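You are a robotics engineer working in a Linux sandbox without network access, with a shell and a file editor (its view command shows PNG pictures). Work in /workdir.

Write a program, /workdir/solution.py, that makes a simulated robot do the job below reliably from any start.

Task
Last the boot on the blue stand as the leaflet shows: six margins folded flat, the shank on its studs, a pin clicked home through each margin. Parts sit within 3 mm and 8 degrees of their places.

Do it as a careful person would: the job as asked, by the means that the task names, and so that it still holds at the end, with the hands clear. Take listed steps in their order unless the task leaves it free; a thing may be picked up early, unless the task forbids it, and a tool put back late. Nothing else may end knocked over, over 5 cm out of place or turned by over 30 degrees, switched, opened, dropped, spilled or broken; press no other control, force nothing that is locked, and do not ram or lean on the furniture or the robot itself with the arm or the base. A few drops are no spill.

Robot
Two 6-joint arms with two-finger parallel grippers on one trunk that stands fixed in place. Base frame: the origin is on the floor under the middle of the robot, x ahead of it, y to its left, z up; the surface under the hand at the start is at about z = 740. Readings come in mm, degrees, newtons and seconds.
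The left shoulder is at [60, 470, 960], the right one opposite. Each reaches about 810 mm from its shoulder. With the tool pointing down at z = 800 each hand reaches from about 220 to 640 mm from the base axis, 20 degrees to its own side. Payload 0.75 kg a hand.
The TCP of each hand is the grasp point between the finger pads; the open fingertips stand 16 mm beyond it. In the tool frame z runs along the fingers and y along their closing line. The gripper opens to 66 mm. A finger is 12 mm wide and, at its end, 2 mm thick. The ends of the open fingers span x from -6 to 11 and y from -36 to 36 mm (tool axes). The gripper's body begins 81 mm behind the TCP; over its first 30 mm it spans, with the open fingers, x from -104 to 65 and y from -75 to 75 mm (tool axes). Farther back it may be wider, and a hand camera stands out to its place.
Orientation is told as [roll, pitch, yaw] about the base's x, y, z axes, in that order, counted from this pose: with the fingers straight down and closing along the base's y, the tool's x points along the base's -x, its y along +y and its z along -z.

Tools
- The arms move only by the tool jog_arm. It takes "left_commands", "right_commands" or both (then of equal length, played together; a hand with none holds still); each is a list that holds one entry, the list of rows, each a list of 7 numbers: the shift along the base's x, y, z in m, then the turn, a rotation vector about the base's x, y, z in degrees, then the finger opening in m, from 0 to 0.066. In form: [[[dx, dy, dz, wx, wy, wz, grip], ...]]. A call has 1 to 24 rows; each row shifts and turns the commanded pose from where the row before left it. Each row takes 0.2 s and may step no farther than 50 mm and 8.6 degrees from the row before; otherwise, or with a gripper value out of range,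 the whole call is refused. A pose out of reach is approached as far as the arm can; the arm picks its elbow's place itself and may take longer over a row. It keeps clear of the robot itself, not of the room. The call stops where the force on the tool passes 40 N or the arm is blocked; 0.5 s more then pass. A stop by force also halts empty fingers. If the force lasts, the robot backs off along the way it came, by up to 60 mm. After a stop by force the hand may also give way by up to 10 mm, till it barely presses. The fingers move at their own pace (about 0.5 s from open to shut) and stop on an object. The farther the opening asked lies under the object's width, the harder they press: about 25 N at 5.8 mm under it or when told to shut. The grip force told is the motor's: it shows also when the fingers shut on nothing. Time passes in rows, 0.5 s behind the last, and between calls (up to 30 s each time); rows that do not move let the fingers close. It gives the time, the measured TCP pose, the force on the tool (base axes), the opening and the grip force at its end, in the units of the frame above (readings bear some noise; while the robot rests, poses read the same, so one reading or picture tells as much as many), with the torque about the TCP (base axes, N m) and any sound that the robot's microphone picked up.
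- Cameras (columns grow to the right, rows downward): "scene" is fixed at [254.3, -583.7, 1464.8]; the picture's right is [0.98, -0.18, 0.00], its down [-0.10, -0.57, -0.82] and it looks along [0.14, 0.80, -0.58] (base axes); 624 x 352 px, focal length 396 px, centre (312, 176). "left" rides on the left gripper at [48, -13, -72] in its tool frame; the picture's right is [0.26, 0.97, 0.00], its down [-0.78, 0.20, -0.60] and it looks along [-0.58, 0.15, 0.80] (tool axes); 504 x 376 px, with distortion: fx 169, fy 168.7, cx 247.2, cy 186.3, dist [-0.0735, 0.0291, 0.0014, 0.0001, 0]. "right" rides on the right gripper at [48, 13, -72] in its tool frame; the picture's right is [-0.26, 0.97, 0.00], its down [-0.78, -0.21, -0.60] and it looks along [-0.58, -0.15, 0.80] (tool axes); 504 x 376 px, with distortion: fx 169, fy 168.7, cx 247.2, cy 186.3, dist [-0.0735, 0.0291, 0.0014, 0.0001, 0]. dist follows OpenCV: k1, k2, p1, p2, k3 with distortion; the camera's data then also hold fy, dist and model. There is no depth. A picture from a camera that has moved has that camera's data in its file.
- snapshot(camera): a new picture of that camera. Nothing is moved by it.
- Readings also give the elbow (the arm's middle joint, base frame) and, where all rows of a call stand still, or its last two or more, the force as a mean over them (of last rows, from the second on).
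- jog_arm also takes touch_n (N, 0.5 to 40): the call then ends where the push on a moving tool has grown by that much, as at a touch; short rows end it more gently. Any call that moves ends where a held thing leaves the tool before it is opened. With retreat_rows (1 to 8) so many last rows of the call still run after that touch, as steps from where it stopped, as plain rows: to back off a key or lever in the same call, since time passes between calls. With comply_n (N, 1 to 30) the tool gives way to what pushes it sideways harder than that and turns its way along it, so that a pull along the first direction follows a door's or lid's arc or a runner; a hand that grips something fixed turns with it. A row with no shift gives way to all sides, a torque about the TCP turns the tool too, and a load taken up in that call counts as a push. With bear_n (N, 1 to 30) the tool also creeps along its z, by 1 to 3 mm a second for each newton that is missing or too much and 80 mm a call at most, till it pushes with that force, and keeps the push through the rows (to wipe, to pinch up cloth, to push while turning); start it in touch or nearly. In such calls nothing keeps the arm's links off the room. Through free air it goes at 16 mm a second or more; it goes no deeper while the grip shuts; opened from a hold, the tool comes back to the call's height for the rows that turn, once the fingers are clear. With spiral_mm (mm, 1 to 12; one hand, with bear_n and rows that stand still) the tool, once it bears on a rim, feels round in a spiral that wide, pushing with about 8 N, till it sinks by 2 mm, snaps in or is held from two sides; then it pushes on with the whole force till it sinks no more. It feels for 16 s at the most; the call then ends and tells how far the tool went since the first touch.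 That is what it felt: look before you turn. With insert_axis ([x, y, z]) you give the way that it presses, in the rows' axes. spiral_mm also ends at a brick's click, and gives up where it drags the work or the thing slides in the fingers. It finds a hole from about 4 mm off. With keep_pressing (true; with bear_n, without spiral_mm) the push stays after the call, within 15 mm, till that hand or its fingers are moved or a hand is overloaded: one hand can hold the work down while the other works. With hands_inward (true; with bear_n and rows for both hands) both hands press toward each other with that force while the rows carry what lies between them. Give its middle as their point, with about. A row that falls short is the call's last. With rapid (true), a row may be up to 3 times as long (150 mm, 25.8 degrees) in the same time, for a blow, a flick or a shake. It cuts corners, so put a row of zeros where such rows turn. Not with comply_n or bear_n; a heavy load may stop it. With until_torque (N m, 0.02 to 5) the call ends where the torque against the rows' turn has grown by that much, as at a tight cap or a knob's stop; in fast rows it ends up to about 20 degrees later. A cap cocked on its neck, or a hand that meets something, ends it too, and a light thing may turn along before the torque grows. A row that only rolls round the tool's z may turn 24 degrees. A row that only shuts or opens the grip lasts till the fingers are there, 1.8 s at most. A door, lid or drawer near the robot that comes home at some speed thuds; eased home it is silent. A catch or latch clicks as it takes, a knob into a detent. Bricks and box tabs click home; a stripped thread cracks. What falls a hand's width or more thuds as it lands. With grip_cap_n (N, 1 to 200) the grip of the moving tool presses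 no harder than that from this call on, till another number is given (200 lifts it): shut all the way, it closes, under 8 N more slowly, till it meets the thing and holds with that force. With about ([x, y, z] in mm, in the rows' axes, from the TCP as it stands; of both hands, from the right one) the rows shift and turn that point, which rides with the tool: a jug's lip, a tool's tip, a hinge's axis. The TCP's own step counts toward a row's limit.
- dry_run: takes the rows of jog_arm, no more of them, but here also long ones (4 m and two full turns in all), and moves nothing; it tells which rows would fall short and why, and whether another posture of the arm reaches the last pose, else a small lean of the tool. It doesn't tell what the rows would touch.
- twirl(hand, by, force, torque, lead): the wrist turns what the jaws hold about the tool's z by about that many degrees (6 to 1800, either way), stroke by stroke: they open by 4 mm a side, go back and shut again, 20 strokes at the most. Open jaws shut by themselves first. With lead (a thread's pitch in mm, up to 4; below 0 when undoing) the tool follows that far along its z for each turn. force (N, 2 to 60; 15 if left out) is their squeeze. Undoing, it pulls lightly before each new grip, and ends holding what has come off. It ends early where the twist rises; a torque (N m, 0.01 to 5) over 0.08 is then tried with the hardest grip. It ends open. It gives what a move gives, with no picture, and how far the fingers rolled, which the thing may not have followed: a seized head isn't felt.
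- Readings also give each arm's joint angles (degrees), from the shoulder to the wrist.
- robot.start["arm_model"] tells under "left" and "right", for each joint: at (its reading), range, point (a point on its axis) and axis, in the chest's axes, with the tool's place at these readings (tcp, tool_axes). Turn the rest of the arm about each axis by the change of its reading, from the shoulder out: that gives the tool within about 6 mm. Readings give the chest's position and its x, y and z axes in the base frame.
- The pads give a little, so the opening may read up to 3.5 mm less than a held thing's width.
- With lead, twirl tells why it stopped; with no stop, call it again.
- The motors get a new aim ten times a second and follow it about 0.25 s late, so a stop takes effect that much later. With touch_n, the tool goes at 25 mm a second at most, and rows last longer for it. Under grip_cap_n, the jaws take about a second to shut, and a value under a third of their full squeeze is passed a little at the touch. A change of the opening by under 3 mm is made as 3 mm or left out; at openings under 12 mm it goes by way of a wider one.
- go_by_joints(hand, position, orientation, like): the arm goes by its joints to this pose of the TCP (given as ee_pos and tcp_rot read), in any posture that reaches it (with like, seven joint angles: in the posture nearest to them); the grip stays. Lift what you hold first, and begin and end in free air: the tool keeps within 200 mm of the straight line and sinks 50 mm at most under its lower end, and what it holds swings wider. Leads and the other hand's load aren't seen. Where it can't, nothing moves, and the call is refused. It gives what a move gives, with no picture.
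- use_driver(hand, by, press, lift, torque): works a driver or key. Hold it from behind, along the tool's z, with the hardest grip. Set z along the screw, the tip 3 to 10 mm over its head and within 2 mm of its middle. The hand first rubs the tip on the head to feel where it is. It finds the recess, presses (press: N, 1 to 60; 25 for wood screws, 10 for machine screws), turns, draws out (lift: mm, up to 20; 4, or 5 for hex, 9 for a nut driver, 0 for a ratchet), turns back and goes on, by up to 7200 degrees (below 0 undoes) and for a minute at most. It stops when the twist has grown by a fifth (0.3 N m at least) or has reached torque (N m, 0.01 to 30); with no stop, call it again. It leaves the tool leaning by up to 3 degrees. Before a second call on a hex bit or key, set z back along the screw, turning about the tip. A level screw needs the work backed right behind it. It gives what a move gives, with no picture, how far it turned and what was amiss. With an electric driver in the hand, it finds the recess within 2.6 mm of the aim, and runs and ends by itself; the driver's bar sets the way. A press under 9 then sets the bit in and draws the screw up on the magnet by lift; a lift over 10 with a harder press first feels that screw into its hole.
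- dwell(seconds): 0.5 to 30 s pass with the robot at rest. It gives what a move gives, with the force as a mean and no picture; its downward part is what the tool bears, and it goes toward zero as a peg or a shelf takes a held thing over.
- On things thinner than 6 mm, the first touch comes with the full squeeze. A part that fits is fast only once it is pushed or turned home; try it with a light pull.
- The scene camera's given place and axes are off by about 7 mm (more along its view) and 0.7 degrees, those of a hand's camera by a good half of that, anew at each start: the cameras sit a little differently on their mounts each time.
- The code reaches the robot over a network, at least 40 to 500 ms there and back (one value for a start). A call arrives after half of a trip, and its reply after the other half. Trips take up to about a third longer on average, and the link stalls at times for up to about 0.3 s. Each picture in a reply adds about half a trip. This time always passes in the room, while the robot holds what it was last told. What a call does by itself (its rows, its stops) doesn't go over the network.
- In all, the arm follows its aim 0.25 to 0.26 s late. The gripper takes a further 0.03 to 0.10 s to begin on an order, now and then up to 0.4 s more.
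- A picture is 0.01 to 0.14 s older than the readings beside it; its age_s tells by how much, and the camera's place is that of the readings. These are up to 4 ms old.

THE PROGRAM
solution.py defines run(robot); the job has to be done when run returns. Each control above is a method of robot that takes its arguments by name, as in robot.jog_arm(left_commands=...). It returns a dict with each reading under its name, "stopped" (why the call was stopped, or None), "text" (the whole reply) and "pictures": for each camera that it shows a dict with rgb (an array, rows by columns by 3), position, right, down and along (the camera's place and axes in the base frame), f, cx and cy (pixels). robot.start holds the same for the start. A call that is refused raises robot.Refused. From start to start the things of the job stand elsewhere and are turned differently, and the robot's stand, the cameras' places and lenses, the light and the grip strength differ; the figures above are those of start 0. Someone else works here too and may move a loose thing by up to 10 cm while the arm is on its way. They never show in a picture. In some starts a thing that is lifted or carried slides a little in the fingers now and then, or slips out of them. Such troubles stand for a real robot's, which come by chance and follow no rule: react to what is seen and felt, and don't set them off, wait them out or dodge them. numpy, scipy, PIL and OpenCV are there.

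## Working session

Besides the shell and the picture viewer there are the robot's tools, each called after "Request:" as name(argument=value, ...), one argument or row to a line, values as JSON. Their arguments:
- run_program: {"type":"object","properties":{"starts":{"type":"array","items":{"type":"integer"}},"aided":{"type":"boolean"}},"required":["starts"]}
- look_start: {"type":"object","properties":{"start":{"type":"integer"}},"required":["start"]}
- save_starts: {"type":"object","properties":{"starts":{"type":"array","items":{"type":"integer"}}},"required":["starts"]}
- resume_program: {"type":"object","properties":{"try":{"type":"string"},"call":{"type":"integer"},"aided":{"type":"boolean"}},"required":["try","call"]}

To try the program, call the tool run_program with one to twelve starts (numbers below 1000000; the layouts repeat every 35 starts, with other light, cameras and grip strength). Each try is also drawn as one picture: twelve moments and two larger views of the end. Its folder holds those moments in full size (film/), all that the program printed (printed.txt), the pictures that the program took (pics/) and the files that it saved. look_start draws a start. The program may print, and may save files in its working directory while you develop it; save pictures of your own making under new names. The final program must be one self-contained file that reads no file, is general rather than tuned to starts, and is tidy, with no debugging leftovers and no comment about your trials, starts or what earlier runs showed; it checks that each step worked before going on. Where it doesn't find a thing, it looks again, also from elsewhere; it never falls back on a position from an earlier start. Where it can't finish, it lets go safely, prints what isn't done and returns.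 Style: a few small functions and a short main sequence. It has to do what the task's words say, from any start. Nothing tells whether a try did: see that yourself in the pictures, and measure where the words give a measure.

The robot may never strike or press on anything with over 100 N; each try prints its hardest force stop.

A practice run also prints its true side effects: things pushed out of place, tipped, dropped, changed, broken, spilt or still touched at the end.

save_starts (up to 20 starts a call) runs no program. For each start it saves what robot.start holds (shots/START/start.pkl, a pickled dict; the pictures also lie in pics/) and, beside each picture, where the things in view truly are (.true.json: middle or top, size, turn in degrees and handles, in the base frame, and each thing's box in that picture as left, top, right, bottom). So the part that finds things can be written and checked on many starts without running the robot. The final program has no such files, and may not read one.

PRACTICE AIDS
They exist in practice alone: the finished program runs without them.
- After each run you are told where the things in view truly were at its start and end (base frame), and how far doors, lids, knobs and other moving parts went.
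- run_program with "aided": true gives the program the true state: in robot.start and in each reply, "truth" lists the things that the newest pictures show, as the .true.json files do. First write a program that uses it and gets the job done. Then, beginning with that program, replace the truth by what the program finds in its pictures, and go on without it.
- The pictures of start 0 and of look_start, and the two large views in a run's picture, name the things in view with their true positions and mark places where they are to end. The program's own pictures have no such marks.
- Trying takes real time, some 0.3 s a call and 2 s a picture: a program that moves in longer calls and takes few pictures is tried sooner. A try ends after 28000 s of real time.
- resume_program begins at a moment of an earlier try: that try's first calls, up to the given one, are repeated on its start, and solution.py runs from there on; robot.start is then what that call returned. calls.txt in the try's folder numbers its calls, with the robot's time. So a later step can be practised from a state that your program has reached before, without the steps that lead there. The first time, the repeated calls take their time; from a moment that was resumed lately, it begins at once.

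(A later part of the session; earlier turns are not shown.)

```bash
cd /workdir && cat src/p2_room.py src/p5_find.py
```

```text
# ---------------------------------------------------------------- keeping clear of things

# Balls that cover the gripper: x, y, z in the tool frame, radius, and the gap to keep.
HAND_BALLS = np.array([[-78, 0, -112, 30, 12], [-95, 0, -135, 32, 12], [-45, 0, -125, 28, 12], [0, 50, -100, 26, 12],
                       [0, -50, -100, 26, 12], [0, 0, -105, 35, 12], [46, 0, -88, 21, 12], [0, 0, -150, 35, 15]])
FINGER_BALLS = np.array([[0.8, 1, 13, 2.2, 1.5], [6, 1, 13, 2.2, 1.5], [3, 3, 4, 5, 2], [2, 8, -12, 10, 4],
                         [0, 15, -40, 18, 8], [0, 20, -68, 23, 10]])
# Boxes: low corner, high corner, rounding. The boot, its stand and the neighbouring workplaces are told from
# the middle of the sole, toe to -y; the pin block from the middle of the shank on its rails, x along the shank.
STAND_BOXES = [([-46, -135, -66], [46, 112, 1], 20), ([-40, -10, -176], [40, 115, -40], 25),
               ([-14, -108, -176], [14, -76, -50], 10), ([-48, -150, -186], [48, 120, -167], 0),
               ([-150, -1000, -186], [150, -462, -160], 0), ([-35, -880, -186], [35, -660, -40], 0),
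               ([-250, 270, -186], [300, 800, -100], 0)]
UPRIGHT_BOX = ([-42, -80, -10], [42, 80, 24], 4)
BLOCK_BOXES = [([-52, -120, -32], [52, -48, -2], 0), ([-52, -48, -32], [52, 30, -16], 0),
               ([-35, -27, -22], [-27, 27, -2], 0), ([27, -27, -22], [35, 27, -2], 0)]
# The robot's own platform, its mast and the feet of its arms, in the base frame.
BODY_BOXES = [([-400, -700, 765], [186, 700, 842], 0), ([-200, -70, 800], [70, 70, 1600], 20),
              ([-30, 380, 700], [150, 560, 1030], 80), ([-30, -560, 700], [150, -380, 1030], 80)]
PIN_BOX = ([-9, -9, -7], [9, 9, 7], 6)


class Room:
    """The two arms and what is known of the table."""

    def __init__(self, robot):
        self.left, self.right = self.arms = Arm(robot, 'left'), Arm(robot, 'right')
        self.boot, self.block, self.shank = None, None, None
        self.pins, self.pinned = [], []      # the loose pins' places, the numbers of the holes that have a pin
        self.folded, self.seated = False, False
        self.rounds = 0                      # how often the table was surveyed anew
        self.tried, self.mishaps = [], []    # places where a pin was gone for, tool poses at which a grip went wrong

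    def obstacles(self, but=None):
        """A function that tells how far points are from everything except the pin at `but`."""
        boxes = [(Pose(ORIGIN, np.eye(3)), box) for box in BODY_BOXES]
        boxes += [(self.boot, box) for box in STAND_BOXES + [UPRIGHT_BOX] * (not self.folded)] if self.boot else []
        boxes += [(self.block, box) for box in BLOCK_BOXES] if self.block else []
        pins = self.pins + [self.boot(DOTS[k] + 17 * UP) for k in self.pinned]
        boxes += [(Pose(pin, np.eye(3)), PIN_BOX) for pin in pins if but is None or norm(pin - but) > 14]
        foot = max([self.boot.at[0] + 115] + [pin[0] + 45 for pin in self.pins]) if self.boot else 560
        middle = np.array([pose(np.add(low, high) / 2) for pose, (low, high, _) in boxes])
        axes = np.array([pose.axes for pose, _ in boxes])
        half = np.array([[np.subtract(high, low) / 2 - rounding] for _, (low, high, rounding) in boxes])
        rounding = np.array([box[2:] for _, box in boxes])

        def distance(points):
            height = points[:, 2] - TABLE
            leaflet = np.maximum(0.86 * (foot - points[:, 0]) + 0.51 * height, height - 270)
            out = np.abs((points - middle[:, None]) @ axes) - half
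            to_boxes = norm(np.maximum(out, 0)) + np.minimum(out.max(2), 0) - rounding
            return np.vstack([height, leaflet, to_boxes]).min(0)
        return distance

    def overhang(self, point):
        """How far a point is too near the table's front edge for a thing that may fall."""
        return max(0., self.boot.at[0] - 165 - point[0])


def balls(arm, q, opening):
    """Middles, radii and wanted gaps of the balls that cover hand and forearm."""
    tool, places, _ = chain(arm.shoulder, q)
    finger = FINGER_BALLS + [0, opening / 2, 0, 0, 0]
    table = np.vstack([finger, finger * [1, -1, 1, 1, 1], HAND_BALLS])
    forearm = np.linspace(places[3], places[2], 7)
    return np.vstack([tool(table[:, :3]), forearm]), np.r_[table[:, 3], [33] * 7], np.r_[table[:, 4], [15] * 7]


def stretch(arm, tool):
    return norm(tool([0, 0, -HAND]) - arm.shoulder)


def strain(arm, tool, distance, opening, margin=0.):
    """How awkward a tool pose is: stretched, near a joint's end or near an obstacle. inf if impossible."""
    q = joints_for(arm.shoulder, tool)
    if q is None:
        return np.inf
    middles, radii, wanted = balls(arm, q, opening)
    gaps = distance(middles) - radii
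    if gaps.min() < margin - 3:
        return np.inf
    return ((max(0, stretch(arm, tool) - 520) / 25) ** 2 + (max(0, 30 - q[4]) / 8) ** 2 + (max(0, abs(q[3]) - 100) / 15) ** 2
            + ((np.maximum(0, 8 - np.minimum(q - LOW, HIGH - q)) / 3) ** 2).sum()
            + 4 * (np.maximum(0, 1 - (gaps - margin) / wanted) ** 2).sum())


def cheapest(options, trouble):
    """The option with the lowest cost, which is its first entry."""
    best = min(options, key=lambda option: option[0], default=[np.inf])
    if best[0] == np.inf:
        raise Trouble(trouble)
    return best


def lifted(arm, q):
    """Postures over and round this one, drawn in as far as is needed, to pass things by."""
    tool = chain(arm.shoulder, q)[0]
    inward = unit((arm.shoulder - tool.at) * [1, 1, 0])
    found = [np.r_[q[0], -15, 95, q[3:]], np.r_[q[0], -15, 95, 0, 90, q[5]]]
    for rise, pull, aside in ((50, 0, 0), (110, 0, 0), (190, 0, 0), (20, 70, 0), (120, 90, 0), (240, 60, 0), (40, 0, 40), (40, 0, -40)):
        options = (tool.moved([pull + more, aside, rise] @ np.array([inward, np.cross(UP, inward), UP])) for more in (0, 12, 25, 50, 90))
        found += [joints_for(arm.shoulder, pose) for pose in options if stretch(arm, pose) < max(565, stretch(arm, tool))][:1]
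    return [q for q in found if q is not None]


def steps(a, b):
    """Joint angles from a to b, a row's worth apart."""
    start, end = chain(ORIGIN, a)[0], chain(ORIGIN, b)[0]
    n = int(max(np.abs(b - a).max() / 6, norm(end.at - start.at) / 28, norm(rotvec(end.axes @ start.axes.T)) / 6)) + 1
    return list(np.linspace(a, b, n + 1)[1:])


def route(arm, room, goal):
    """The cheapest clear way to these joint angles, by way of other postures where that is better."""
    distance = room.obstacles()
    stops = [arm.q, goal] + lifted(arm, arm.q) + lifted(arm, goal)

    def gap(q):
        middles, radii, _ = balls(arm, q, max(arm.width, arm.opening))
        load = distance((chain(arm.shoulder, q)[0] * arm.held)(arm.kind.ends)).min() - 3 if arm.held else np.inf
        return min((distance(middles) - radii).min(), load)
    least = min(5, gap(arm.q) - 3, gap(goal) - 3)

    def risk(path):
        gaps = np.array([gap(q) for q in path])
        overhang = sum(room.overhang(chain(arm.shoulder, q)[0].at) for q in path) if arm.held else 0
        return np.inf if gaps.min() < least else ((np.maximum(0, 30 - gaps) / 5) ** 2).sum() + overhang / 10
    queue, done = [(0, 0, False, (0, 0))], set()
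    while queue:
        guess, cost, checked, way = heappop(queue)
        if way[-1] in done or cost == np.inf:
            continue
        if not checked:
            more = risk(steps(stops[way[-2]], stops[way[-1]]))
            heappush(queue, (guess + more, cost + more, True, way))
        elif way[-1] == 1:
            path = [q for i, j in zip(way[1:], way[2:]) for q in steps(stops[i], stops[j])]
            before = path[-2] if len(path) > 1 else arm.q
            return path[:-1] + [before + (goal - before) * part for part in (0.55, 0.87, 1)]
        else:
            done.add(way[-1])
            for k in set(range(len(stops))) - done:
                further = cost + len(steps(stops[way[-1]], stops[k])) + 3
                heappush(queue, (further + len(steps(stops[k], goal)), further, False, way + (k,)))
    raise Trouble('the %s arm finds no clear way' % arm.side)


def drive(arm, room, tool):
    goal = arm.joints(tool)
    for _ in range(4):
        arm.follow(route(arm, room, goal), hold=1)
        if not arm.stopped and norm(arm.tool.at - tool.at) < 15:
            return
    raise Trouble('the %s arm is held up on its way' % arm.side)


def park(arm, room):
    home = Pose(arm.shoulder + [230, 0, 90], attitude(0, 0))
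    if norm(arm.tool.at - home.at) > 40:
        drive(arm, room, home)


def travel(arm, room, tool):
    """Take the tool to a pose through free air, with the other arm out of the way."""
    park(room.right if arm is room.left else room.left, room)
    drive(arm, room, tool)


# ---------------------------------------------------------------- finding the parts

# Places on the table, told from the boot, with the hand's heading and tilt for a wide look at them.
OVERVIEWS = {'left': [(100, -90, -80, 20), (-120, 80, -40, 0), (-120, -60, -10, 0), (-130, -200, -70, 0), (20, -300, -40, 20),
                      (-60, -370, -10, 20)],
             'right': [(-110, -380, 10, 0), (40, -340, 40, 15), (-100, -220, 70, 10), (90, -200, 70, 30)]}
RIMS = np.array([[x, 5.7 * np.cos(a * RAD), 5.7 * np.sin(a * RAD)] for x in (-9.6, 9.6) for a in range(0, 360, 15)])
SPOKES = np.array([rz(a)[:2, 0] for a in range(0, 360, 20)]).T


def overviews(arm, room):
    swing = np.sin(np.array([1.3, 2.2, 4.1]) * room.rounds)
    for x, y, heading, tilt in OVERVIEWS[arm.side]:
        target = room.boot([x + 30 * swing[0], y + 50 * swing[1], TABLE - SOLE])
        yield look(arm, room, target, 290, held_like(heading + 25 * swing[2], tilt), 35)


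def loose_pins(room, views):
    """The places of the pins that are in no hole of the boot, the surest first."""
    def loose(at):
        x, y, _ = room.boot.inverse()(at)
        return -240 < x < 240 and -560 < y < 260 and all(norm(at - room.boot(DOTS[k] + 13 * UP)) > 10 for k in room.pinned)
    return [at for at in triangulate(views) if loose(at)][:6 - len(room.pinned)]


def blob_at(view, point, within):
    """The red patch nearest to the line of sight to a pin, in a list of one or none."""
    camera = view.camera()

    def miss(blob):
        return norm(np.cross(point - camera.at, unit(camera.axes @ blob.ray)))
    return sorted((blob for blob in red_blobs(view) if miss(blob) < within and pin_sized(blob, point)), key=miss)[:1]


def outline_miss(blob, pin):
    """How a patch differs from the outline of this pin's head: by a shift at a depth of 1, and in shape, in pixels."""
    miss = (blob.outline @ SPOKES).max(0) - (blob.view.flat(pin(RIMS)) @ SPOKES).max(0)
    shift = SPOKES @ miss * 2 / len(miss)
    return shift, (miss - shift @ SPOKES - 0.9 * miss.mean()) * blob.view.lens[0, 0]


def fit_pin(blobs, at):
    """The pose of the pin's head that fits these patches best, and how many pixels it misses their shape by."""
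    def pose(x):
        return Pose(x[:3], rz(x[3]) @ ry(x[4]))

    def misses(x):
        shifts, shapes = zip(*(outline_miss(blob, pose(x)) for blob in blobs))
        return np.r_[np.ravel(shapes), np.ravel(shifts) * 250, (x[:3] - at) / 20, np.sin(2 * x[4] * RAD) * 2]
    fit = min((optimize.least_squares(misses, np.r_[at, start], loss='soft_l1', f_scale=0.5, x_scale=[1, 1, 1, 5, 5], ftol=1e-4,
                                      max_nfev=30) for start in ((0, 0), (45, 0), (90, 0), (135, 0), (0, 85))), key=lambda fit: fit.cost)
    pin = pose(fit.x)
    if abs(pin.axes[2, 0]) < 0.15:
        pin = pose(fit.x * [1, 1, 1, 1, 0])
    return pin, np.abs(fit.fun[:len(blobs) * SPOKES.shape[1]]).mean()


def shaft(view, pin):
    """How plainly a thin bright or dark line stands out from the head along its first axis."""
    sight = unit(pin.at - view.camera().at)
    away = pin.axes[:, 0] @ sight
    hidden = 11.5 + 6 * max(away, 0) / np.sqrt(1.001 - away ** 2)
    if hidden > 17 or away < -0.75:
        return 0.
    line = pin(np.outer(np.linspace(hidden, 19, 8), [1, 0, 0]))
    strip = view.colours(line + np.arange(-4, 4.1, 0.5)[:, None, None] * unit(np.cross(pin.axes[:, 0], sight)))
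    shade = np.log(strip.mean((1, 2)) + 20)
    steps_up = np.array([shade[5:-5] - shade[:-10], shade[5:-5] - shade[10:]])
    return max(0., steps_up.min(0).max(), (-steps_up).min(0).max())


def spot_pin(view, pin, axes):
    """The pin's pose as this one picture corrects it, along the first two of these axes."""
    plane = Pose(pin.at, axes)
    eye, rims = plane.inverse()(view.camera().at), (plane.inverse() * pin)(RIMS)
    shadow = (rims + (rims - eye) * rims[:, 2:] / (eye[2] - rims[:, 2:]))[:, 1::-1]
    pattern = cv2.fillConvexPoly(np.zeros((241, 241), np.float32), cv2.convexHull(np.int32(4 * shadow + 120.5)), 1)
    pattern -= cv2.blur(pattern, (21, 21))
    colours = view.colours(plane(level_grid(ORIGIN, (38, 38), 0.25)))
    red = (redness(colours) / (colours[..., 0] + 20)).clip(0, 0.6)
    _, score, _, (column, row) = cv2.minMaxLoc(cv2.matchTemplate(red, pattern, cv2.TM_CCORR))
    if score < 0.03 * np.abs(pattern).sum() or min(row, column, 64 - row, 64 - column) < 2:
        raise Trouble('the pin is not where it was')
    return Pose(plane([row / 4 - 8, column / 4 - 8, 0]), pin.axes)


def nearer_arm(room, at):
    """The arm that gets the easier close look at a place; the left one if there is little in it."""
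    return min(room.arms, key=lambda arm: viewpoint(arm, room, at, 115, from_above(at, []), 15)[0] + 2 * (arm is room.right))


def locate_pin(room, at):
    """Look at a pin from near till its pose is plain, and which end is its point."""
    arm, views, blobs = nearer_arm(room, at), [], []
    for _ in range(5):
        views.append(look(arm, room, at, 115, from_above(at, views), 15))
        blobs += blob_at(views[-1], at, 12)
        if len(views) - len(blobs) > 1:
            break
        if len(blobs) > 1:
            pin, miss = fit_pin(blobs, at)
            ways = [pin, pin * Pose(ORIGIN, rz(180))]
            ahead, behind = (sum(shaft(blob.view, way) for blob in blobs) + 0.2 * (way.axes[2, 0] < -0.8) for way in ways)
            if miss < 1 and abs(ahead - behind) > 0.12 / (len(blobs) - 1) + 0.3 * min(ahead, behind):
                return ways[int(behind > ahead)]
    raise Trouble('a pin is not plain to see')


def edge_field(views, plane, half, cell):
    """The edges that these pictures show on a plane (strength by cos and sin of twice their angle), and the tint."""
    grid, total, weights = plane(level_grid(ORIGIN, half, cell)), 0, 1e-12
    for view in views:
        image = np.sqrt(view.colours(grid))
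        slope = ((cv2.Sobel(image, -1, 0, 1) + 1j * cv2.Sobel(image, -1, 1, 0)) ** 2).sum(2) / (8 * cell) ** 2
        edge = slope / (np.abs(slope) + 0.25 * np.sqrt(np.abs(slope)) + 1e-9)
        lit = cv2.blur(image.max(2), (int(20 / cell) | 1,) * 2).clip(0, 10)
        weight = (lit ** 6 / norm(grid - view.camera().at) ** 3)[..., None]
        total = total + weight * np.dstack([edge.real, edge.imag, np.ptp(image, axis=2) / (image.max(2) + 1)])
        weights = weights + weight
    return np.float32(total / (weights + 0.002))


def shank_score(field, cell):
    """How plainly a shank shows at each cell of an edge field, lying along its rows' direction."""
    def mean(layer, x, y, length, width):
        blurred = cv2.blur(layer, (int(width / cell) | 1, int(length / cell) | 1))
        return cv2.warpAffine(blurred, np.float32([[1, 0, -y / cell], [0, 1, -x / cell]]), blurred.shape[::-1])
    crosswise, tint = field
    sides = [-mean(crosswise, x, y, 40, 0) for x in (-22, 22) for y in (-6.5, 6.5)]
    caps = [mean(crosswise, x, 0, 0, 7) for x in (-47.6, 47.6)]
    holes = [mean(crosswise, x, 0, 0, 2) for x in (-35.6, -31.4, 31.4, 35.6)]
    beyond = [-mean(crosswise, x, y, 8, 0) for x in (-55, 55) for y in (-6.5, 6.5)]
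    score = np.mean(sides, 0) + np.min(sides, 0) + np.mean(caps, 0) + np.mean(holes, 0) - np.mean(beyond, 0).clip(0)
    return score * (1 - 3 * mean(tint, 0, 0, 84, 8)).clip(0)


def best_shank(views, plane, reach, cell, rises=(0,), spins=(0,)):
    """The score and the pose of the likeliest shank within reach of a plane's middle, at these heights and turns."""
    half, options = cell * np.ceil((norm(np.array(reach)) + 64) / cell), []
    places = level_grid(ORIGIN, (half, half), cell)
    for rise in rises:
        field = edge_field(views, plane.moved(rise * UP), (half, half), cell)
        for spin in spins:
            spun = places @ rz(spin).T
            turned = cv2.remap(field, *np.float32((spun[..., 1::-1] + half) / cell).transpose(2, 0, 1), cv2.INTER_LINEAR)
            score = shank_score((turned[..., :2] @ np.float32(rz(2 * spin)[:2, 0]), turned[..., 2]), cell)
            score *= (np.abs(spun[..., :2]) <= reach).all(2)
            options.append((score.max(), plane.moved(rise * UP) * Pose(spun.reshape(-1, 3)[score.argmax()], rz(spin))))
    return max(options, key=lambda option: option[0])


def spot_shank(view, shank, axes):
    score, seen = best_shank([view], Pose(shank.at, axes), (9, 4), 0.5)
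    if score < 0.6:
        raise Trouble('the shank is not where it was')
    return seen


def locate_shank(room, shank):
    """Look at the shank from near, for its exact pose."""
    arm, views = nearer_arm(room, shank.at), []
    for _ in range(2):
        views.append(look(arm, room, shank.at, 125, from_above(shank.at, views), 15))
    _, shank = best_shank(views, shank, (15, 15), 1., range(-4, 5, 2), range(-12, 13, 2))
    score, shank = best_shank(views, shank, (3, 3), 0.5, range(-2, 3), np.arange(-2, 2.1, 0.5))
    if score < 1.1:
        raise Trouble('the shank is not plain to see')
    return shank


def boot_views(room):
    for heading, tilt in ((-80, 5), (-10, 10), (-45, 35)):
        yield look(room.left, room, room.boot([0, 5, 0]), 140, held_like(heading, tilt), 15)


def survey(room, views):
    """Note where the loose pins lie, and the shank unless it is seated: on its rails, the table or the sole."""
    room.pins = loose_pins(room, views)
    if not room.seated:
        places = [([0, -130, RAILS - SOLE], (200, 330)), ([0, -130, TABLE + 2 - SOLE], (200, 360)), ([0, 0, 5], (30, 70))]
        score, room.shank = max((best_shank(views, Pose(room.boot(at), np.eye(3)), reach, 2., spins=range(-177, 0, 6))
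                                 for at, reach in places), key=lambda option: option[0])
        if score > 0.7 and abs(room.shank.at[2] - RAILS) < 1:
            room.block = room.shank


def look_round(room):
    """Survey the table anew, from other places than the last time."""
    survey(room, [*boot_views(room), *overviews(room.left, room), *overviews(room.right, room)])
```

```bash
cd /workdir && cat src/t2.py src/dbg.py mk.sh dev/sum.sh dev/m3.py dev/off.py dev/sh.py; grep '^\[' runs/022_start64/printed.txt | cut -c1-200 | head -120
```

```text
def traced(name, show):
    f = globals()[name]
    @functools.wraps(f)
    def g(*a, **k):
        try: r = f(*a, **k)
        except Trouble as e:
            if not hasattr(e, 'told'): note('  TROUBLE in', name, e)
            e.told = 1; raise
        t = show(r, *a, **k)
        if t is not None: note(name, t)
        return r
    globals()[name] = g; return g
def ps(p): return '%s y%.0f e%.0f' % (p.at.round(1), bearing(p.axes[:, 0]), np.arcsin(np.clip(p.axes[2, 0], -1, 1)) / RAD)
def truth(word, at):
    T = [t for t in STATE['truth'] or [] if word in t['name']]
    if not T: return ''
    t = min(T, key=lambda t: norm(t['centre'] - at)); return 'TRUE %s y%s t%s' % (t['centre'], t['yaw'], t['tilt'])
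def att(t): return 'h%.0f t%.0f' % (bearing(np.cross(t.axes[:, 1], UP)), np.arcsin(np.clip(-t.axes[2, 0], -1, 1)) / RAD)
def vk(): return 'v%d' % (len(LOG['views']) - 1)
traced('calibrate', lambda r, room: '%s %s boot %s' % (room.left.error, room.right.error, ps(room.boot)))
traced('survey', lambda r, room, views: '%s shank %s pins %s' % (vk(), ps(room.shank), np.array(room.pins).round().tolist()))
traced('fold', lambda r, room, k: None if r else '%d NOT LOW' % k)
traced('covered', lambda r, room, v, k: None if r else '%d NOT COVERED' % k)
traced('fold_side', lambda r, room, m: '%s %s' % (vk(), [t['now'] for t in STATE['truth'] or [] if 'now' in t]))
traced('fit_pin', lambda r, blobs, at: None if r[1] < 0.7 else 'miss %.2f %s' % (r[1], ps(r[0])))
_bs = best_shank
def best_shank(views, *a, **k):
    r = _bs(views, *a, **k); note('  best_shank', len(views), '%.2f' % r[0], ps(r[1])); return r
_sh = shaft
def shaft(v, p): r = _sh(v, p); STATE.setdefault('sh', []).append(round(float(r), 2)); return r
def pop(k): return STATE.pop(k, None)
traced('locate_pin', lambda r, room, at: '%s %s shaft %s %s' % (vk(), ps(r), pop('sh'), truth('lasting pin', r.at)))
traced('locate_shank', lambda r, room, s: '%s %s %s' % (vk(), ps(r), truth('shank', r.at)))
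traced('spot_pin', lambda r, v, p, ax: '%s by %s %s' % (vk(), ((r.at - p.at) @ p.axes).round(1), '' if not v.arm.held else 'at %s %s' % (r(np.array([6., 0, 0])).round(1), truth('lasting pin', r.at))))
traced('spot_shank', lambda r, v, p, ax: '%s by %s' % (vk(), ((r.at - p.at) @ p.axes).round(1)))
PIN = PIN._replace(spot=spot_pin); SHANK = SHANK._replace(spot=spot_shank, locate=locate_shank)
traced('take', lambda r, arm, room, kind, part, tool: 'NOT HELD %s %s' % (arm.side, att(tool)) if not r else '%s %s w%.1f held %s a%.0f %s' % (arm.side, att(tool), arm.width, arm.held.at.round(1), lean(arm.held), truth(kind.name.replace('pin', 'lasting pin'), arm.tool.at)))
traced('lay_down', lambda r, arm, room: '%s %s %s' % (arm.side, att(arm.tool), ps(r)))
traced('cheapest', lambda r, o, t: None if r[0] < 12 else 'cost %.1f (%s)' % (r[0], t))
traced('press_on', lambda r, room, at, f: ' '.join('%d:%.1f' % (f, y - at[2]) for f, y in pop('pr') or []))
traced('studs_show', lambda r, room, v: 'v%d %s' % (v.k, r))
traced('shank_sinks', lambda r, arm, p, z: '%s %.1f at %s' % (r, arm.tool(p)[2] - z, (arm.tool(p) - ROOM[0].boot(SEAT))[:2].round(1)))
_press, _touch = Arm.press, Arm.touch
def press(s, force, point, ahead=0.5): _press(s, force, point, ahead); STATE.setdefault('pr', []).append((round(float(-force[2])), s.tool(point)[2]))
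def touch(s, point, force=6.):
    pop('pr'); r = _touch(s, point, force); note('  touch', s.side, [round(float(z), 1) for _, z in pop('pr')]); return r
Arm.press, Arm.touch = press, touch
_ps = pin_sinks
def pin_sinks(arm, p, z):
    pop('pr'); h = ROOM[0].boot(DOTS[next_hole(ROOM[0])]); a = arm.tool(p) - h; r = _ps(arm, p, z)
    note('pin_sinks', r, att(arm.tool), 'from', a[:2].round(1), 'to', (arm.tool(p) - h)[:2].round(1), ' '.join('%d:%.1f' % (f, y - z) for f, y in pop('pr'))); return r
for n in ('set_pin', 'set_shank', 'look_round', 'free_hands'): traced(n, lambda *a, **k: None)
ROOM = []
_room = Room.__init__
def room_init(s, robot): _room(s, robot); ROOM.append(s)
Room.__init__ = room_init
_tri = triangulate
def triangulate(views):
    r = _tri(views)
    if len(ROOM[0].pinned) == 6: note('final', np.array([ROOM[0].boot.inverse()(p) for p in r if p[2] > 900]).round(1).tolist())
    return r
_run = run
def main(robot):
    _run(robot); room = ROOM[0]; LOG['boot'] = tuple(room.boot)
    note('DONE' if len(room.pinned) == 6 else 'NOT DONE')
run = guard(main)
# ---- development harness (not part of the final program)
import pickle, time, signal, traceback, functools
np.set_printoptions(precision=2, suppress=True, linewidth=190)
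LOG = dict(views=[], moves=[], notes=[], start=None)
STATE = dict(truth=None, clock=0., calls=0, t0=time.time(), arms={})
def note(*a): print('[%d %.0fs]' % (STATE['calls'], STATE['clock']), *a)
class Spy:
    def __init__(s, robot): s.r = robot; s.start = robot.start; s.Refused = robot.Refused
    def jog_arm(s, **kw):
        r = s.r.jog_arm(**kw); STATE['calls'] += 1; STATE['clock'] = r['clock']; side = list(kw)[0].split('_')[0]
        extra = [k for k in r['text'].split('\n') if k.split(':')[0].split('_')[0].split(' ')[0] not in ('clock', 'left', 'right', 'chest', 'stops') or 'short' in k]
        if extra: note('TEXT', str(extra)[:260])
        STATE['force'] = r[side + '_wrist_force']; STATE['reply'] = r
        return r
    def snapshot(s, camera):
        r = s.r.snapshot(camera=camera); STATE['calls'] += 1; STATE['truth'] = r.get('truth'); STATE['pic'] = r['pictures'][camera]; return r
_read, _snap, _init = Arm.read, Arm.snap, Arm.__init__
def init(s, robot, side): _init(s, robot, side); STATE['arms'][side] = s
def read(s, r):
    _read(s, r)
    if hasattr(s, 'aim'): LOG['moves'].append(dict(side=s.side, call=STATE['calls'], aim=s.aim.copy(), raw=s.raw.copy(), error=s.error.copy(), force=np.array(r[s.side + '_wrist_force']), torque=np.array(r[s.side + '_wrist_torque']), width=s.width, opening=s.opening, way=s.way.copy()))
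def snap(s):
    v = _snap(s); import sys; v.k = len(LOG['views']); f = sys._getframe(1)
    pic = dict(STATE['pic']); pic['rgb'] = cv2.imencode('.png', np.ascontiguousarray(pic['rgb']))[1]
    LOG['views'].append(dict(side=s.side, call=STATE['calls'], raw=s.raw.copy(), error=s.error.copy(), mount=tuple(s.mount), pic=pic, truth=STATE['truth'], width=s.width, by=f.f_code.co_name + '<' + f.f_back.f_code.co_name))
    return v
Arm.read, Arm.snap, Arm.__init__ = read, snap, init
def guard(main):
    def run(robot):
        def bang(*a): raise KeyboardInterrupt('watchdog')
        signal.signal(signal.SIGALRM, bang); signal.alarm(3000)
        LOG['start'] = robot.start.get('truth')
        try: main(Spy(robot))
        except BaseException: print(traceback.format_exc())
        note('END real %.0f s, cpu %.0f s, %d pictures' % (time.time() - STATE['t0'], time.process_time(), len(LOG['views'])))
        LOG['errors'] = {k: a.error for k, a in STATE['arms'].items()}
        pickle.dump(LOG, open('log.pkl', 'wb')); print(' ' * 1900)
    return run
#!/bin/sh
cd /workdir && cat src/p[0-9]*.py > src/lib.py && cat src/lib.py src/dbg.py "$@" > solution.py && python -c "import ast;ast.parse(open('solution.py').read())"
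#!/bin/sh
# compact digest of tries
for r in /workdir/runs/$1*; do echo "== $r"; grep '^\[' $r/printed.txt | grep 'TROUBLE\|TEXT\|cost\|_sinks False\|shank_sinks\|DONE\|END\|NOT\|press_on\|miss' | grep -v 'heard: snap' | sed 's/ (the readings are.*//; s/, approached as far as the arm can//' | cut -c1-150; done
from off import *
from dry import att
import sys
L,arms,V=load(sys.argv[1]); a,b=int(sys.argv[2]),int(sys.argv[3])
for m in L['moves']:
    if a<=m['call']<=b:
        t=chain(SHOULDER[m['side']]+m['error'][12:],m['raw']+m['error'][:6])[0]
        print(m['call'],m['side'][0],'tip',t(TIP).round(1),att(t),'roll %.1f'%(np.arcsin(t.axes[2,1])/RAD),'F',m['force'],'w %.1f o %.1f'%(m['width'],m['opening']))
# offline helpers: rebuild views from a try's log
import sys,pickle,glob; sys.path.insert(0,'/workdir/src')
from lib import *
import lib
np.set_printoptions(precision=2, suppress=True, linewidth=190)
class FakeArm:
    def __init__(s,side,mount,error): s.side,s.mount,s.error=side,Pose(*mount),np.r_[error,np.zeros(15-len(error))]; s.raw=np.zeros(6)
def load(run,final=True):
    if not run.startswith('runs'): run=glob.glob('/workdir/runs/%s*'%run)[0]
    L=pickle.load(open(run+'/log.pkl','rb')); arms={}; V=[]
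    for k,v in enumerate(L['views']):
        a=arms.setdefault(v['side'],FakeArm(v['side'],v['mount'],L['errors'][v['side']])); a.raw=v['raw']
        p=dict(v['pic']); p['rgb']=cv2.imdecode(p['rgb'],1); w=View(a,p); w.k=k; w.log=v; V.append(w)
    return L,arms,V
def sheet(ims,cols,out='/workdir/v/a.png',scale=1):
    ims=[cv2.resize(np.clip(i,0,255).astype(np.uint8),None,fx=scale,fy=scale,interpolation=cv2.INTER_CUBIC if scale>1 else cv2.INTER_AREA) for i in ims]
    h=max(i.shape[0] for i in ims); w=max(i.shape[1] for i in ims); M=np.zeros((-(-len(ims)//cols)*h,cols*w,3),np.uint8)
    for k,i in enumerate(ims): M[k//cols*h:k//cols*h+i.shape[0],k%cols*w:k%cols*w+i.shape[1]]=i
    cv2.imwrite(out,M[...,::-1])
def tag(v,t=None):
    im=v.rgb.astype(np.uint8).copy(); cv2.putText(im,str(v.k if t is None else t),(4,22),0,.7,(255,255,0),2); return im
from off import *
L,arms,V=load(sys.argv[1])
sheet([tag(V[int(k)]) for k in sys.argv[2:]],3 if len(sys.argv)>6 else 2,scale=1 if len(sys.argv)>6 else 1.4)
[56 113s] calibrate [-1.44  0.16 -0.33  3.17 -0.73 -4.99 -1.04 -4.89 -6.9   0.25  0.34  0.06 -0.27  1.64 -1.09] [-0.   -0.02  0.44 -0.83  0.38 -2.16 -3.19  0.28  0.87  0.17  0.19  0.02  2.17  2.27  2.
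[56 113s]   best_shank 10 1.00 [442.7  80.2 762. ] y-93 e0
[56 113s]   best_shank 10 0.63 [246.8 145.4 742. ] y-9 e0
[56 113s]   best_shank 10 0.50 [445.1 367.4 921. ] y-87 e0
[56 113s] survey v26 shank [442.7  80.2 762. ] y-93 e0 pins [[537.0, -13.0, 747.0], [341.0, 52.0, 770.0], [290.0, 144.0, 747.0], [428.0, 2.0, 747.0], [281.0, 87.0, 747.0], [523.0, 160.0, 747.0]]
[64 136s]   touch left [918.5, 918.5]
[72 148s]   touch left [919.0]
[80 161s]   touch left [918.5]
[85 170s] fold_side v27 [74.1, -0.0, 76.6, 74.5, -0.0, -0.0]
[94 188s]   touch left [918.8, 917.5, 917.6]
[105 203s]   touch left [918.7, 917.2, 917.1]
[116 219s]   touch left [918.9, 917.2, 917.1]
[121 228s] fold_side v28 [1.9, -0.0, 0.2, 0.1, -0.0, -0.0]
[126 241s]   best_shank 2 2.66 [443.7  81.1 762. ] y-91 e0
[126 241s]   best_shank 2 2.99 [443.7  80.6 761. ] y-90 e0
[126 241s] locate_shank v30 [443.7  80.6 761. ] y-90 e0 TRUE [443.0, 80.0, 762.0] y-90.0 t0
[128 245s]   best_shank 1 2.83 [443.7  80.6 761. ] y-90 e0
[128 245s] spot_shank v31 by [0. 0. 0.]
[138 258s] take left h-90 t15 w12.0 held [ 3.7 -0.  13.5] a165 TRUE [443.0, 80.0, 762.0] y-90.0 t0
[141 267s]   best_shank 1 1.33 [418.6 341.8 948.2] y90 e1
[141 267s] spot_shank v32 by [0. 0. 0.]
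[147 276s]   touch left [920.0, 920.0]
[147 276s] shank_sinks True 2.0 at [0.6 0.3]
[158 293s]   touch left [921.8, 921.7]
[161 297s] press_on 10:0.6
[167 309s]   best_shank 3 2.15 [415.7 344.9 918. ] y-90 e0
[167 309s] studs_show v33 True
[173 328s] locate_pin v37 [281.2  86.5 746.9] y81 e0 shaft [0.4, 0.11, 0.0, 0.03] TRUE [281.0, 90.0, 746.0] y82.0 t90
[176 337s] spot_pin v38 by [0.2 0.  0. ] 
[183 346s]   touch left [740.5, 740.5]
[186 350s] take left h-99 t-35 w10.7 held [ 5.9 -0.  13.9] a35 TRUE [281.0, 90.0, 746.0] y82.0 t90
[189 358s] spot_pin v39 by [ 0.3  0.7 -0. ] at [444.1 271.4 957.8] TRUE [441.0, 272.0, 958.0] y94.0 t9
[193 363s] pin_sinks False h-89 t56 from [0.7 0.3] to [0.9 0. ] 6:10.6
[202 373s] pin_sinks False h-90 t56 from [ 0.3 -1.5] to [ 0.5 -1.5] 6:10.6
[210 383s] pin_sinks False h-89 t55 from [-0.4  1.3] to [-0.4  1.3] 6:10.5
[218 392s] pin_sinks False h-90 t55 from [-2.1 -2.2] to [-1.8 -2.1] 6:8.3 9:8.4 12:8.4
[221 395s] spot_pin v40 by [-0.   0.7 -0. ] at [442.  270.6 936. ] TRUE [439.0, 271.0, 937.0] y94.0 t9
[227 402s] pin_sinks False h-90 t55 from [-0.7  3.4] to [-0.7  3.4] 6:10.3
[241 419s] pin_sinks True h-91 t55 from [ 0.1 -4.9] to [ 0.1 -4.1] 6:6.8 9:4.2 12:4.1 15:3.9 18:3.8 21:3.5 24:3.1 27:2.5
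[256 442s]   touch left [943.7, 943.5]
[258 445s] TEXT ['heard: snap']
[260 448s] press_on 10:-0.0 13:-3.5
[266 468s] locate_pin v42 [290.2 143.2 746.9] y63 e0 shaft [0.34, 0.03, 0.0, 0.02] TRUE [291.0, 146.0, 746.0] y63.0 t90
[269 477s] spot_pin v43 by [ 0.3 -0.2  0. ] 
[277 487s]   touch left [740.5, 740.5]
[280 492s] take left h-105 t-35 w10.7 held [ 2.6 -0.  11.4] a35 TRUE [291.0, 146.0, 746.0] y63.0 t90
[283 499s] spot_pin v44 by [0.5 0.  0. ] at [439.3 323.7 955.2] TRUE [437.0, 321.0, 956.0] y103.0 t0
[293 512s] TEXT ['heard: snap']
[294 514s] pin_sinks True h-90 t55 from [0.3 0.5] to [0.4 0.8] 6:7.5 9:4.7 12:3.6 15:-0.1 15:-0.7
[303 535s] locate_pin v46 [340.4  51.2 770.9] y177 e-90 shaft [0.0, 0.0, 0.0, 0.0] TRUE [340.0, 50.0, 764.0] y38.0 t0
[305 540s] spot_pin v47 by [ 0.   0.  -0.7] 
[314 551s] take left h-3 t35 w10.8 held [ 3.4  0.  13.8] a55 TRUE [340.0, 50.0, 764.0] y38.0 t0
[315 553s] TEXT ['stopped in row 2 (left hand): the held thing left the tool; the commanded pose is now the measured one']
[317 563s]   TROUBLE in set_pin the pin has slipped
[326 582s]   touch left [745.8, 743.5, 743.5]
[329 586s] lay_down left h-100 t-38 [298.2 197.8 746. ] y80 e0
[358 646s] survey v60 shank [442.7  80.2 762. ] y-93 e0 pins [[382.0, -39.0, 749.0], [537.0, -13.0, 748.0], [362.0, 46.0, 773.0], [524.0, 160.0, 748.0]]
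[365 666s] locate_pin v62 [362.3  45.9 771.4] y-3 e-88 shaft [0.0, 0.0, 0.0, 0.0] TRUE [362.0, 44.0, 765.0] y-6.0 t1
[368 675s] spot_pin v63 by [-0.  -0.3 -0.2] 
[378 687s] take left h-3 t35 w10.5 held [ 2.8  0.  13.1] a57 TRUE [362.0, 44.0, 765.0] y-6.0 t1
[379 692s] TEXT ['stopped in row 14 (left hand): the held thing left the tool; the commanded pose is now the measured one']
[381 699s]   TROUBLE in set_pin the pin has slipped
[389 716s]   touch left [743.2, 743.1]
[392 720s] lay_down left h-99 t-38 [298.3 196.9 746. ] y80 e0
[421 779s] survey v76 shank [442.7  80.2 762. ] y-93 e0 pins [[382.0, -40.0, 748.0], [537.0, -13.0, 747.0], [524.0, 160.0, 746.0], [329.0, 145.0, 777.0]]
[428 803s] locate_pin v78 [329.8 144.2 777.6] y-84 e-83 shaft [0.0, 0.0, 0.0, 0.0] TRUE [328.0, 142.0, 772.0] y-50.0 t6
[430 806s] spot_pin v79 by [ 0.  -0.2  0.2] 
[443 821s] take left h81 t35 w10.5 held [ 3.2 -0.  13. ] a48 TRUE [328.0, 142.0, 772.0] y-50.0 t6
[447 834s] spot_pin v80 by [-0.5  0.2 -0. ] at [437.3 377.2 958.2] TRUE [434.0, 374.0, 958.0] y151.0 t3
[453 842s] TEXT ['stopped in row 1 (left hand): the force on the tool passed its limit at 40 N (the readings are from after the stop); the commanded pose is now the measured one']
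[460 850s] pin_sinks False h-90 t43 from [ 1.9 -1.2] to [ 1.8 -1.2] 6:18.1
[469 859s] TEXT ['stopped in row 1 (left hand): the force on the tool passed its limit at 40 N (the readings are from after the stop); the commanded pose is now the measured one']
[475 866s] pin_sinks False h-90 t43 from [ 1.1 -0.2] to [ 1.2 -0.2] 6:18.1
[485 877s] TEXT ['stopped in row 1 (left hand): the force on the tool passed its limit at 40 N (the readings are from after the stop); the commanded pose is now the measured one']
[490 883s] pin_sinks False h-90 t43 from [0.4 0.7] to [0.5 0.7] 6:18.2
[502 896s] TEXT ['stopped in row 1 (left hand): the force on the tool passed its limit at 42 N (the readings are from after the stop); the commanded pose is now the measured one']
[505 900s] pin_sinks False h-90 t44 from [ 0.2 -2.4] to [ 0.2 -2.7] 6:17.8
[508 902s] spot_pin v81 by [-7.5  2.   0. ] at [436.5 378.4 954.2] TRUE [431.0, 376.0, 959.0] y149.0 t18
[511 907s] TEXT ['stopped in row 1 (left hand): the force on the tool passed its limit at 40 N (the readings are from after the stop); the commanded pose is now the measured one']
[516 912s] TEXT ['stopped in row 1 (left hand): the force on the tool passed its limit at 45 N (the readings are from after the stop); the commanded pose is now the measured one']
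[520 916s] TEXT ['stopped in row 6 (left hand): the force on the tool passed its limit at 40 N (the readings are from after the stop); the commanded pose is now the measured one']
[521 918s] pin_sinks False h-89 t44 from [ 1.1 -0.8] to [ 1.2 -0.9] 6:25.1
[527 925s] TEXT ['stopped in row 1 (left hand): the force on the tool passed its limit at 43 N (the readings are from after the stop); the commanded pose is now the measured one']
[536 937s] pin_sinks False h-88 t45 from [1.9 1.7] to [1.8 1.6] 6:25.8
[540 942s] TEXT ['stopped in row 1 (left hand): the force on the tool passed its limit at 40 N (the readings are from after the stop); the commanded pose is now the measured one']
[544 946s] TEXT ['stopped in row 1 (left hand): the force on the tool passed its limit at 42 N (the readings are from after the stop); the commanded pose is now the measured one']
[547 949s] TEXT ['stopped in row 1 (left hand): the force on the tool passed its limit at 40 N (the readings are from after the stop); the commanded pose is now the measured one']
[550 953s] TEXT ['stopped in row 7 (left hand): the force on the tool passed its limit at 40 N (the readings are from after the stop); the commanded pose is now the measured one']
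[551 955s] pin_sinks False h-89 t44 from [-0.5  2. ] to [-0.3  2.1] 6:25.9
[557 962s] TEXT ['stopped in row 1 (left hand): the force on the tool passed its limit at 41 N (the readings are from after the stop); the commanded pose is now the measured one']
[560 965s] TEXT ['stopped in row 1 (left hand): the force on the tool passed its limit at 40 N (the readings are from after the stop); the commanded pose is now the measured one']
[564 969s] TEXT ['stopped in row 1 (left hand): the force on the tool passed its limit at 40 N (the readings are from after the stop); the commanded pose is now the measured one']
[566 974s] pin_sinks False h-88 t44 from [0.4 0.9] to [0.5 0.9] 6:26.0
[569 976s] spot_pin v82 by [-5.   0.8  0. ] at [436.1 380.8 962.6] TRUE [432.0, 379.0, 964.0] y153.0 t23
[571 980s] TEXT ['stopped in row 1 (left hand): the force on the tool passed its limit at 40 N (the readings are from after the stop); the commanded pose is now the measured one']
[573 982s] TEXT ['stopped in row 1 (left hand): the force on the tool passed its limit at 40 N (the readings are from after the stop); the commanded pose is now the measured one']
[576 985s] TEXT ['stopped in row 1 (left hand): the force on the tool passed its limit at 41 N (the readings are from after the stop); the commanded pose is now the measured one']
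[579 988s] TEXT ['stopped in row 1 (left hand): the force on the tool passed its limit at 42 N (the readings are from after the stop); the commanded pose is now the measured one']
[581 992s] TEXT ['stopped in row 11 (left hand): the force on the tool passed its limit at 40 N (the readings are from after the stop); the commanded pose is now the measured one']
[582 993s] pin_sinks False h-88 t44 from [ 0.3 -0.4] to [ 0.5 -0.7] 6:31.3
[587 1000s] TEXT ['stopped in row 1 (left hand): the force on the tool passed its limit at 49 N (the readings are from after the stop); the commanded pose is now the measured one']
[590 1003s] TEXT ['stopped in row 1 (left hand): the force on the tool passed its limit at 47 N (the readings are from after the stop); the commanded pose is now the measured one']
[593 1006s] TEXT ['stopped in row 1 (left hand): the force on the tool passed its limit at 45 N (the readings are from after the stop); the commanded pose is now the measured one']
[596 1010s] TEXT ['stopped in row 5 (left hand): the force on the tool passed its limit at 40 N (the readings are from after the stop); the commanded pose is now the measured one']
[597 1011s] pin_sinks False h-88 t44 from [-0.4 -1.8] to [-0.2 -1.8] 6:30.9
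[601 1017s] TEXT ['stopped in row 1 (left hand): the force on the tool passed its limit at 40 N (the readings are from after the stop); the commanded pose is now the measured one']
[604 1020s] TEXT ['stopped in row 1 (left hand): the force on the tool passed its limit at 42 N (the readings are from after the stop); the commanded pose is now the measured one']
[607 1023s] TEXT ['stopped in row 1 (left hand): the force on the tool passed its limit at 45 N (the readings are from after the stop); the commanded pose is now the measured one']
[610 1026s] TEXT ['stopped in row 1 (left hand): the force on the tool passed its limit at 43 N (the readings are from after the stop); the commanded pose is now the measured one']
[612 1031s] pin_sinks False h-87 t46 from [-0.4 -0.5] to [-0.5 -0.6] 6:31.3
[616 1037s] TEXT ['stopped in row 1 (left hand): the force on the tool passed its limit at 40 N (the readings are from after the stop); the commanded pose is now the measured one']
[619 1040s] TEXT ['stopped in row 1 (left hand): the force on the tool passed its limit at 43 N (the readings are from after the stop); the commanded pose is now the measured one']
[622 1043s] TEXT ['stopped in row 1 (left hand): the force on the tool passed its limit at 43 N (the readings are from after the stop); the commanded pose is now the measured one']
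[625 1046s] TEXT ['stopped in row 1 (left hand): the force on the tool passed its limit at 42 N (the readings are from after the stop); the commanded pose is now the measured one']
[627 1051s] pin_sinks False h-87 t45 from [1.1 4.1] to [1.1 3.9] 6:30.4
[630 1053s] spot_pin v83 by [ 0.2  1.  -0. ] at [437.5 384.1 961.7] TRUE [433.0, 382.0, 963.0] y157.0 t27
[632 1057s] TEXT ['stopped in row 1 (left hand): the force on the tool passed its limit at 40 N (the readings are from after the stop); the commanded pose is now the measured one']
[634 1059s] TEXT ['stopped in row 1 (left hand): the force on the tool passed its limit at 40 N (the readings are from after the stop); the commanded pose is now the measured one']
[637 1062s] TEXT ['stopped in row 1 (left hand): the force on the tool passed its limit at 45 N (the readings are from after the stop); the commanded pose is now the measured one']
[640 1066s] TEXT ['stopped in row 1 (left hand): the force on the tool passed its limit at 42 N (the readings are from after the stop); the commanded pose is now the measured one']
```

View /workdir/runs/022_start64/film.png

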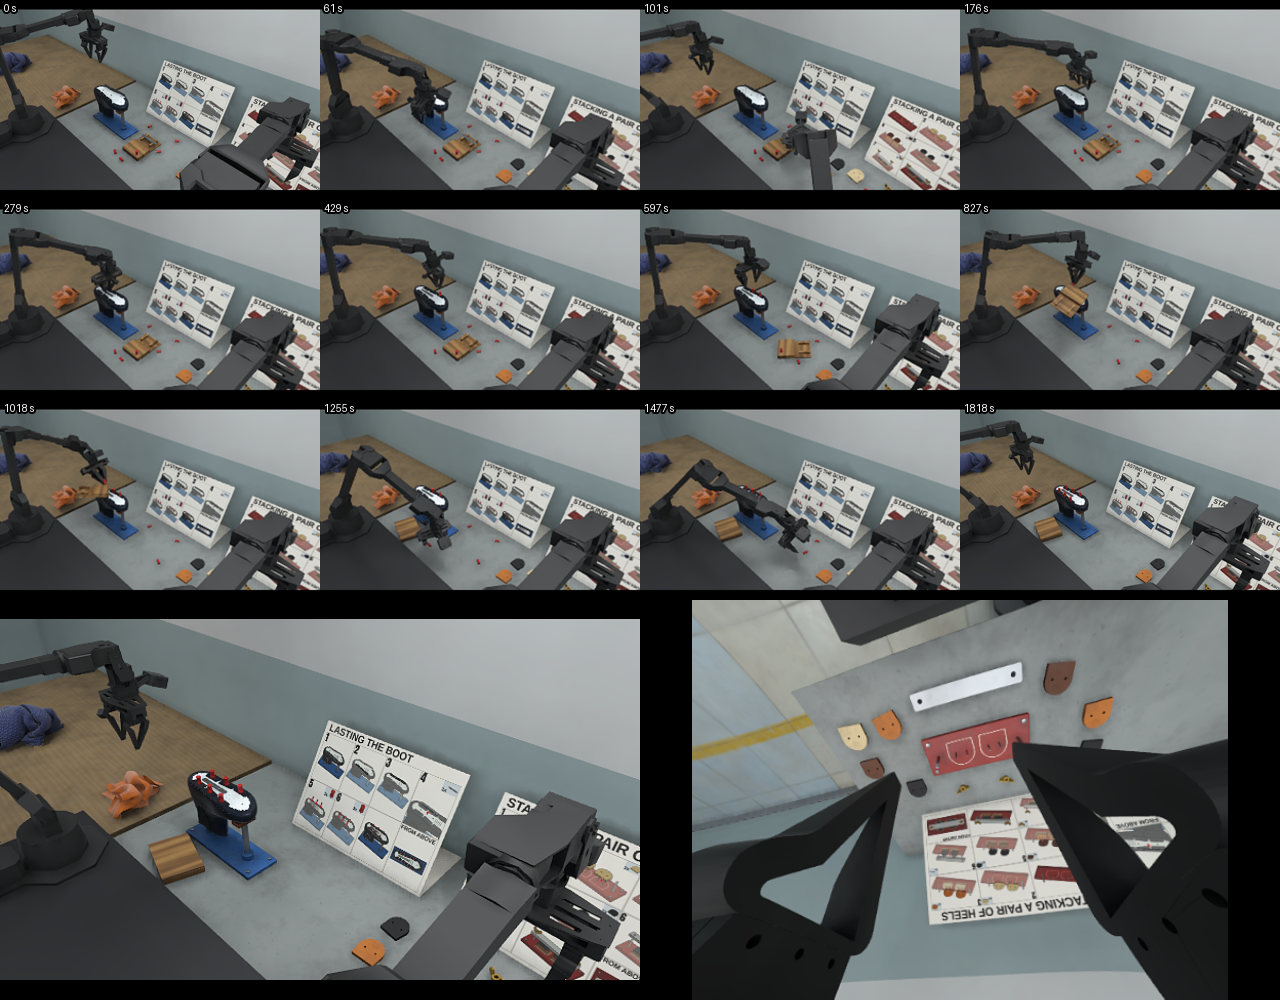

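```bash
cd /workdir/dev && python sh.py 022_start64 45 46 47 61 && python m3.py 022_start64 305 320 && python m3.py 022_start64 372 382 && python m3.py 022_start64 436 446
```

```text
306 l tip [340.9  50.7 779.8] h-3 t35 roll -0.2 F [ 1.4 -4.2  6.3] w 25.7 o 26.0
307 l tip [341.3  51.4 778.8] h-3 t35 roll -0.2 F [ 1.6 -5.3  5.7] w 25.7 o 26.0
308 l tip [341.4  50.8 769.7] h-3 t35 roll 0.1 F [-6.3 14.2  5. ] w 25.7 o 26.0
309 l tip [341.3  49.5 769.8] h-2 t35 roll -0.4 F [-1.5  4.2  4.8] w 25.7 o 26.0
310 l tip [340.9  51.8 767.9] h-2 t35 roll -0.1 F [ 3.1 -3.5  4.2] w 25.7 o 26.0
311 l tip [340.7  52.9 767.9] h-2 t35 roll 0.3 F [-4.8 12.3  4.1] w 25.7 o 26.0
312 l tip [340.8  51.  768.5] h-2 t35 roll 0.1 F [-5.5 13.5  5.5] w 25.7 o 26.0
313 l tip [340.7  48.5 769.1] h-2 t35 roll -0.3 F [-4.2  9.3  3. ] w 11.2 o 0.0
314 l tip [340.7  48.5 795.6] h-2 t35 roll 0.2 F [ -1.7   2.8 -11.2] w 10.8 o 0.0
315 l tip [346.3  42.7 837.2] h-2 t36 roll 0.2 F [ 0.4 -4.6  0. ] w 0.0 o 0.0
316 l tip [422.8 253.2 987.5] h-50 t4 roll -4.0 F [17.1 -9.1  2.9] w 0.0 o 0.0
317 l tip [436.1 374.5 965.3] h-90 t36 roll -1.6 F [2.8 0.5 7.2] w 0.0 o 0.0
318 l tip [434.7 374.1 965.6] h-90 t36 roll -2.4 F [-9.1 -0.1 -6.5] w 0.0 o 0.0
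319 l tip [435.3 373.8 996.1] h-90 t36 roll -3.1 F [ -0.8  -0.2 -10.3] w 0.0 o 0.0
320 r tip [ 289.2 -464.7 1042.3] h-0 t-0 roll 0.6 F [-8.9 -0.5 -8.2] w 66.0 o 66.0
372 l tip [363.5  44.4 779.8] h-3 t35 roll 0.3 F [-7.4 16.   3.3] w 26.0 o 26.0
373 l tip [363.6  44.3 779.8] h-3 t35 roll 0.3 F [-3.3  8.9  4.2] w 26.0 o 26.0
374 l tip [363.3  46.4 779.6] h-3 t35 roll 0.7 F [-5.4 16.1  4.4] w 26.0 o 26.0
375 l tip [364.8  45.6 769.8] h-3 t35 roll 0.2 F [-7.9 13.5  5.9] w 26.0 o 26.0
376 l tip [363.6  45.1 769.2] h-3 t35 roll 0.1 F [-4.6 15.   3.7] w 26.0 o 26.0
377 l tip [363.1  44.2 768.7] h-3 t35 roll -0.3 F [-1.8  2.1  2.6] w 10.8 o 0.0
378 l tip [362.4  43.2 795.1] h-3 t35 roll 0.1 F [-0.5  3.3 -9.6] w 10.5 o 0.0
379 l tip [410.7 135.  985. ] h-16 t19 roll 8.9 F [ 3.7 -5.4  3.7] w 0.0 o 0.0
380 l tip [ 440.6  377.8 1021.3] h-90 t35 roll -1.1 F [2.5 0.9 6.5] w 0.0 o 0.0
381 l tip [436.4 378.3 964.9] h-90 t34 roll -1.1 F [3.1 0.3 7.4] w 0.0 o 0.0
382 l tip [434.8 378.  964.9] h-90 t35 roll -1.6 F [-7.9 -2.6 -6.5] w 0.0 o 0.0
436 l tip [329.2 145.6 775.6] h81 t35 roll 0.1 F [ 1.6 -2.5  5.1] w 26.0 o 26.0
437 l tip [329.1 146.3 774.9] h81 t35 roll 0.2 F [-2.1  3.8  4.5] w 26.0 o 26.0
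438 l tip [330.8 145.  775.5] h81 t35 roll -0.1 F [-9.1 17.   5.2] w 26.0 o 26.0
439 l tip [330.7 144.5 776. ] h81 t35 roll -0.1 F [-10.5  19.8   2.9] w 26.0 o 26.0
440 l tip [329.4 145.3 774.2] h81 t35 roll 0.2 F [-6.5 12.7  4.2] w 26.0 o 26.0
441 l tip [329.3 145.5 775. ] h81 t36 roll 0.4 F [-10.9  17.7   3.1] w 26.0 o 26.0
442 l tip [329.7 145.4 775.1] h81 t36 roll 0.3 F [-2.6  2.9  4.2] w 10.5 o 0.0
443 l tip [329.4 146.1 801.2] h81 t36 roll 0.5 F [  2.6  -2.  -10.4] w 10.5 o 0.0
444 l tip [ 402.9  255.7 1008.1] h-1 t-19 roll -4.6 F [ 21.8 -10.1   3.3] w 10.7 o 0.0
445 l tip [ 449.5  373.8 1015.8] h-90 t43 roll -1.0 F [2.8 0.6 5.7] w 10.7 o 0.0
446 l tip [437.1 375.4 961.3] h-90 t42 roll -0.8 F [3.  0.9 5.7] w 10.7 o 0.0
```

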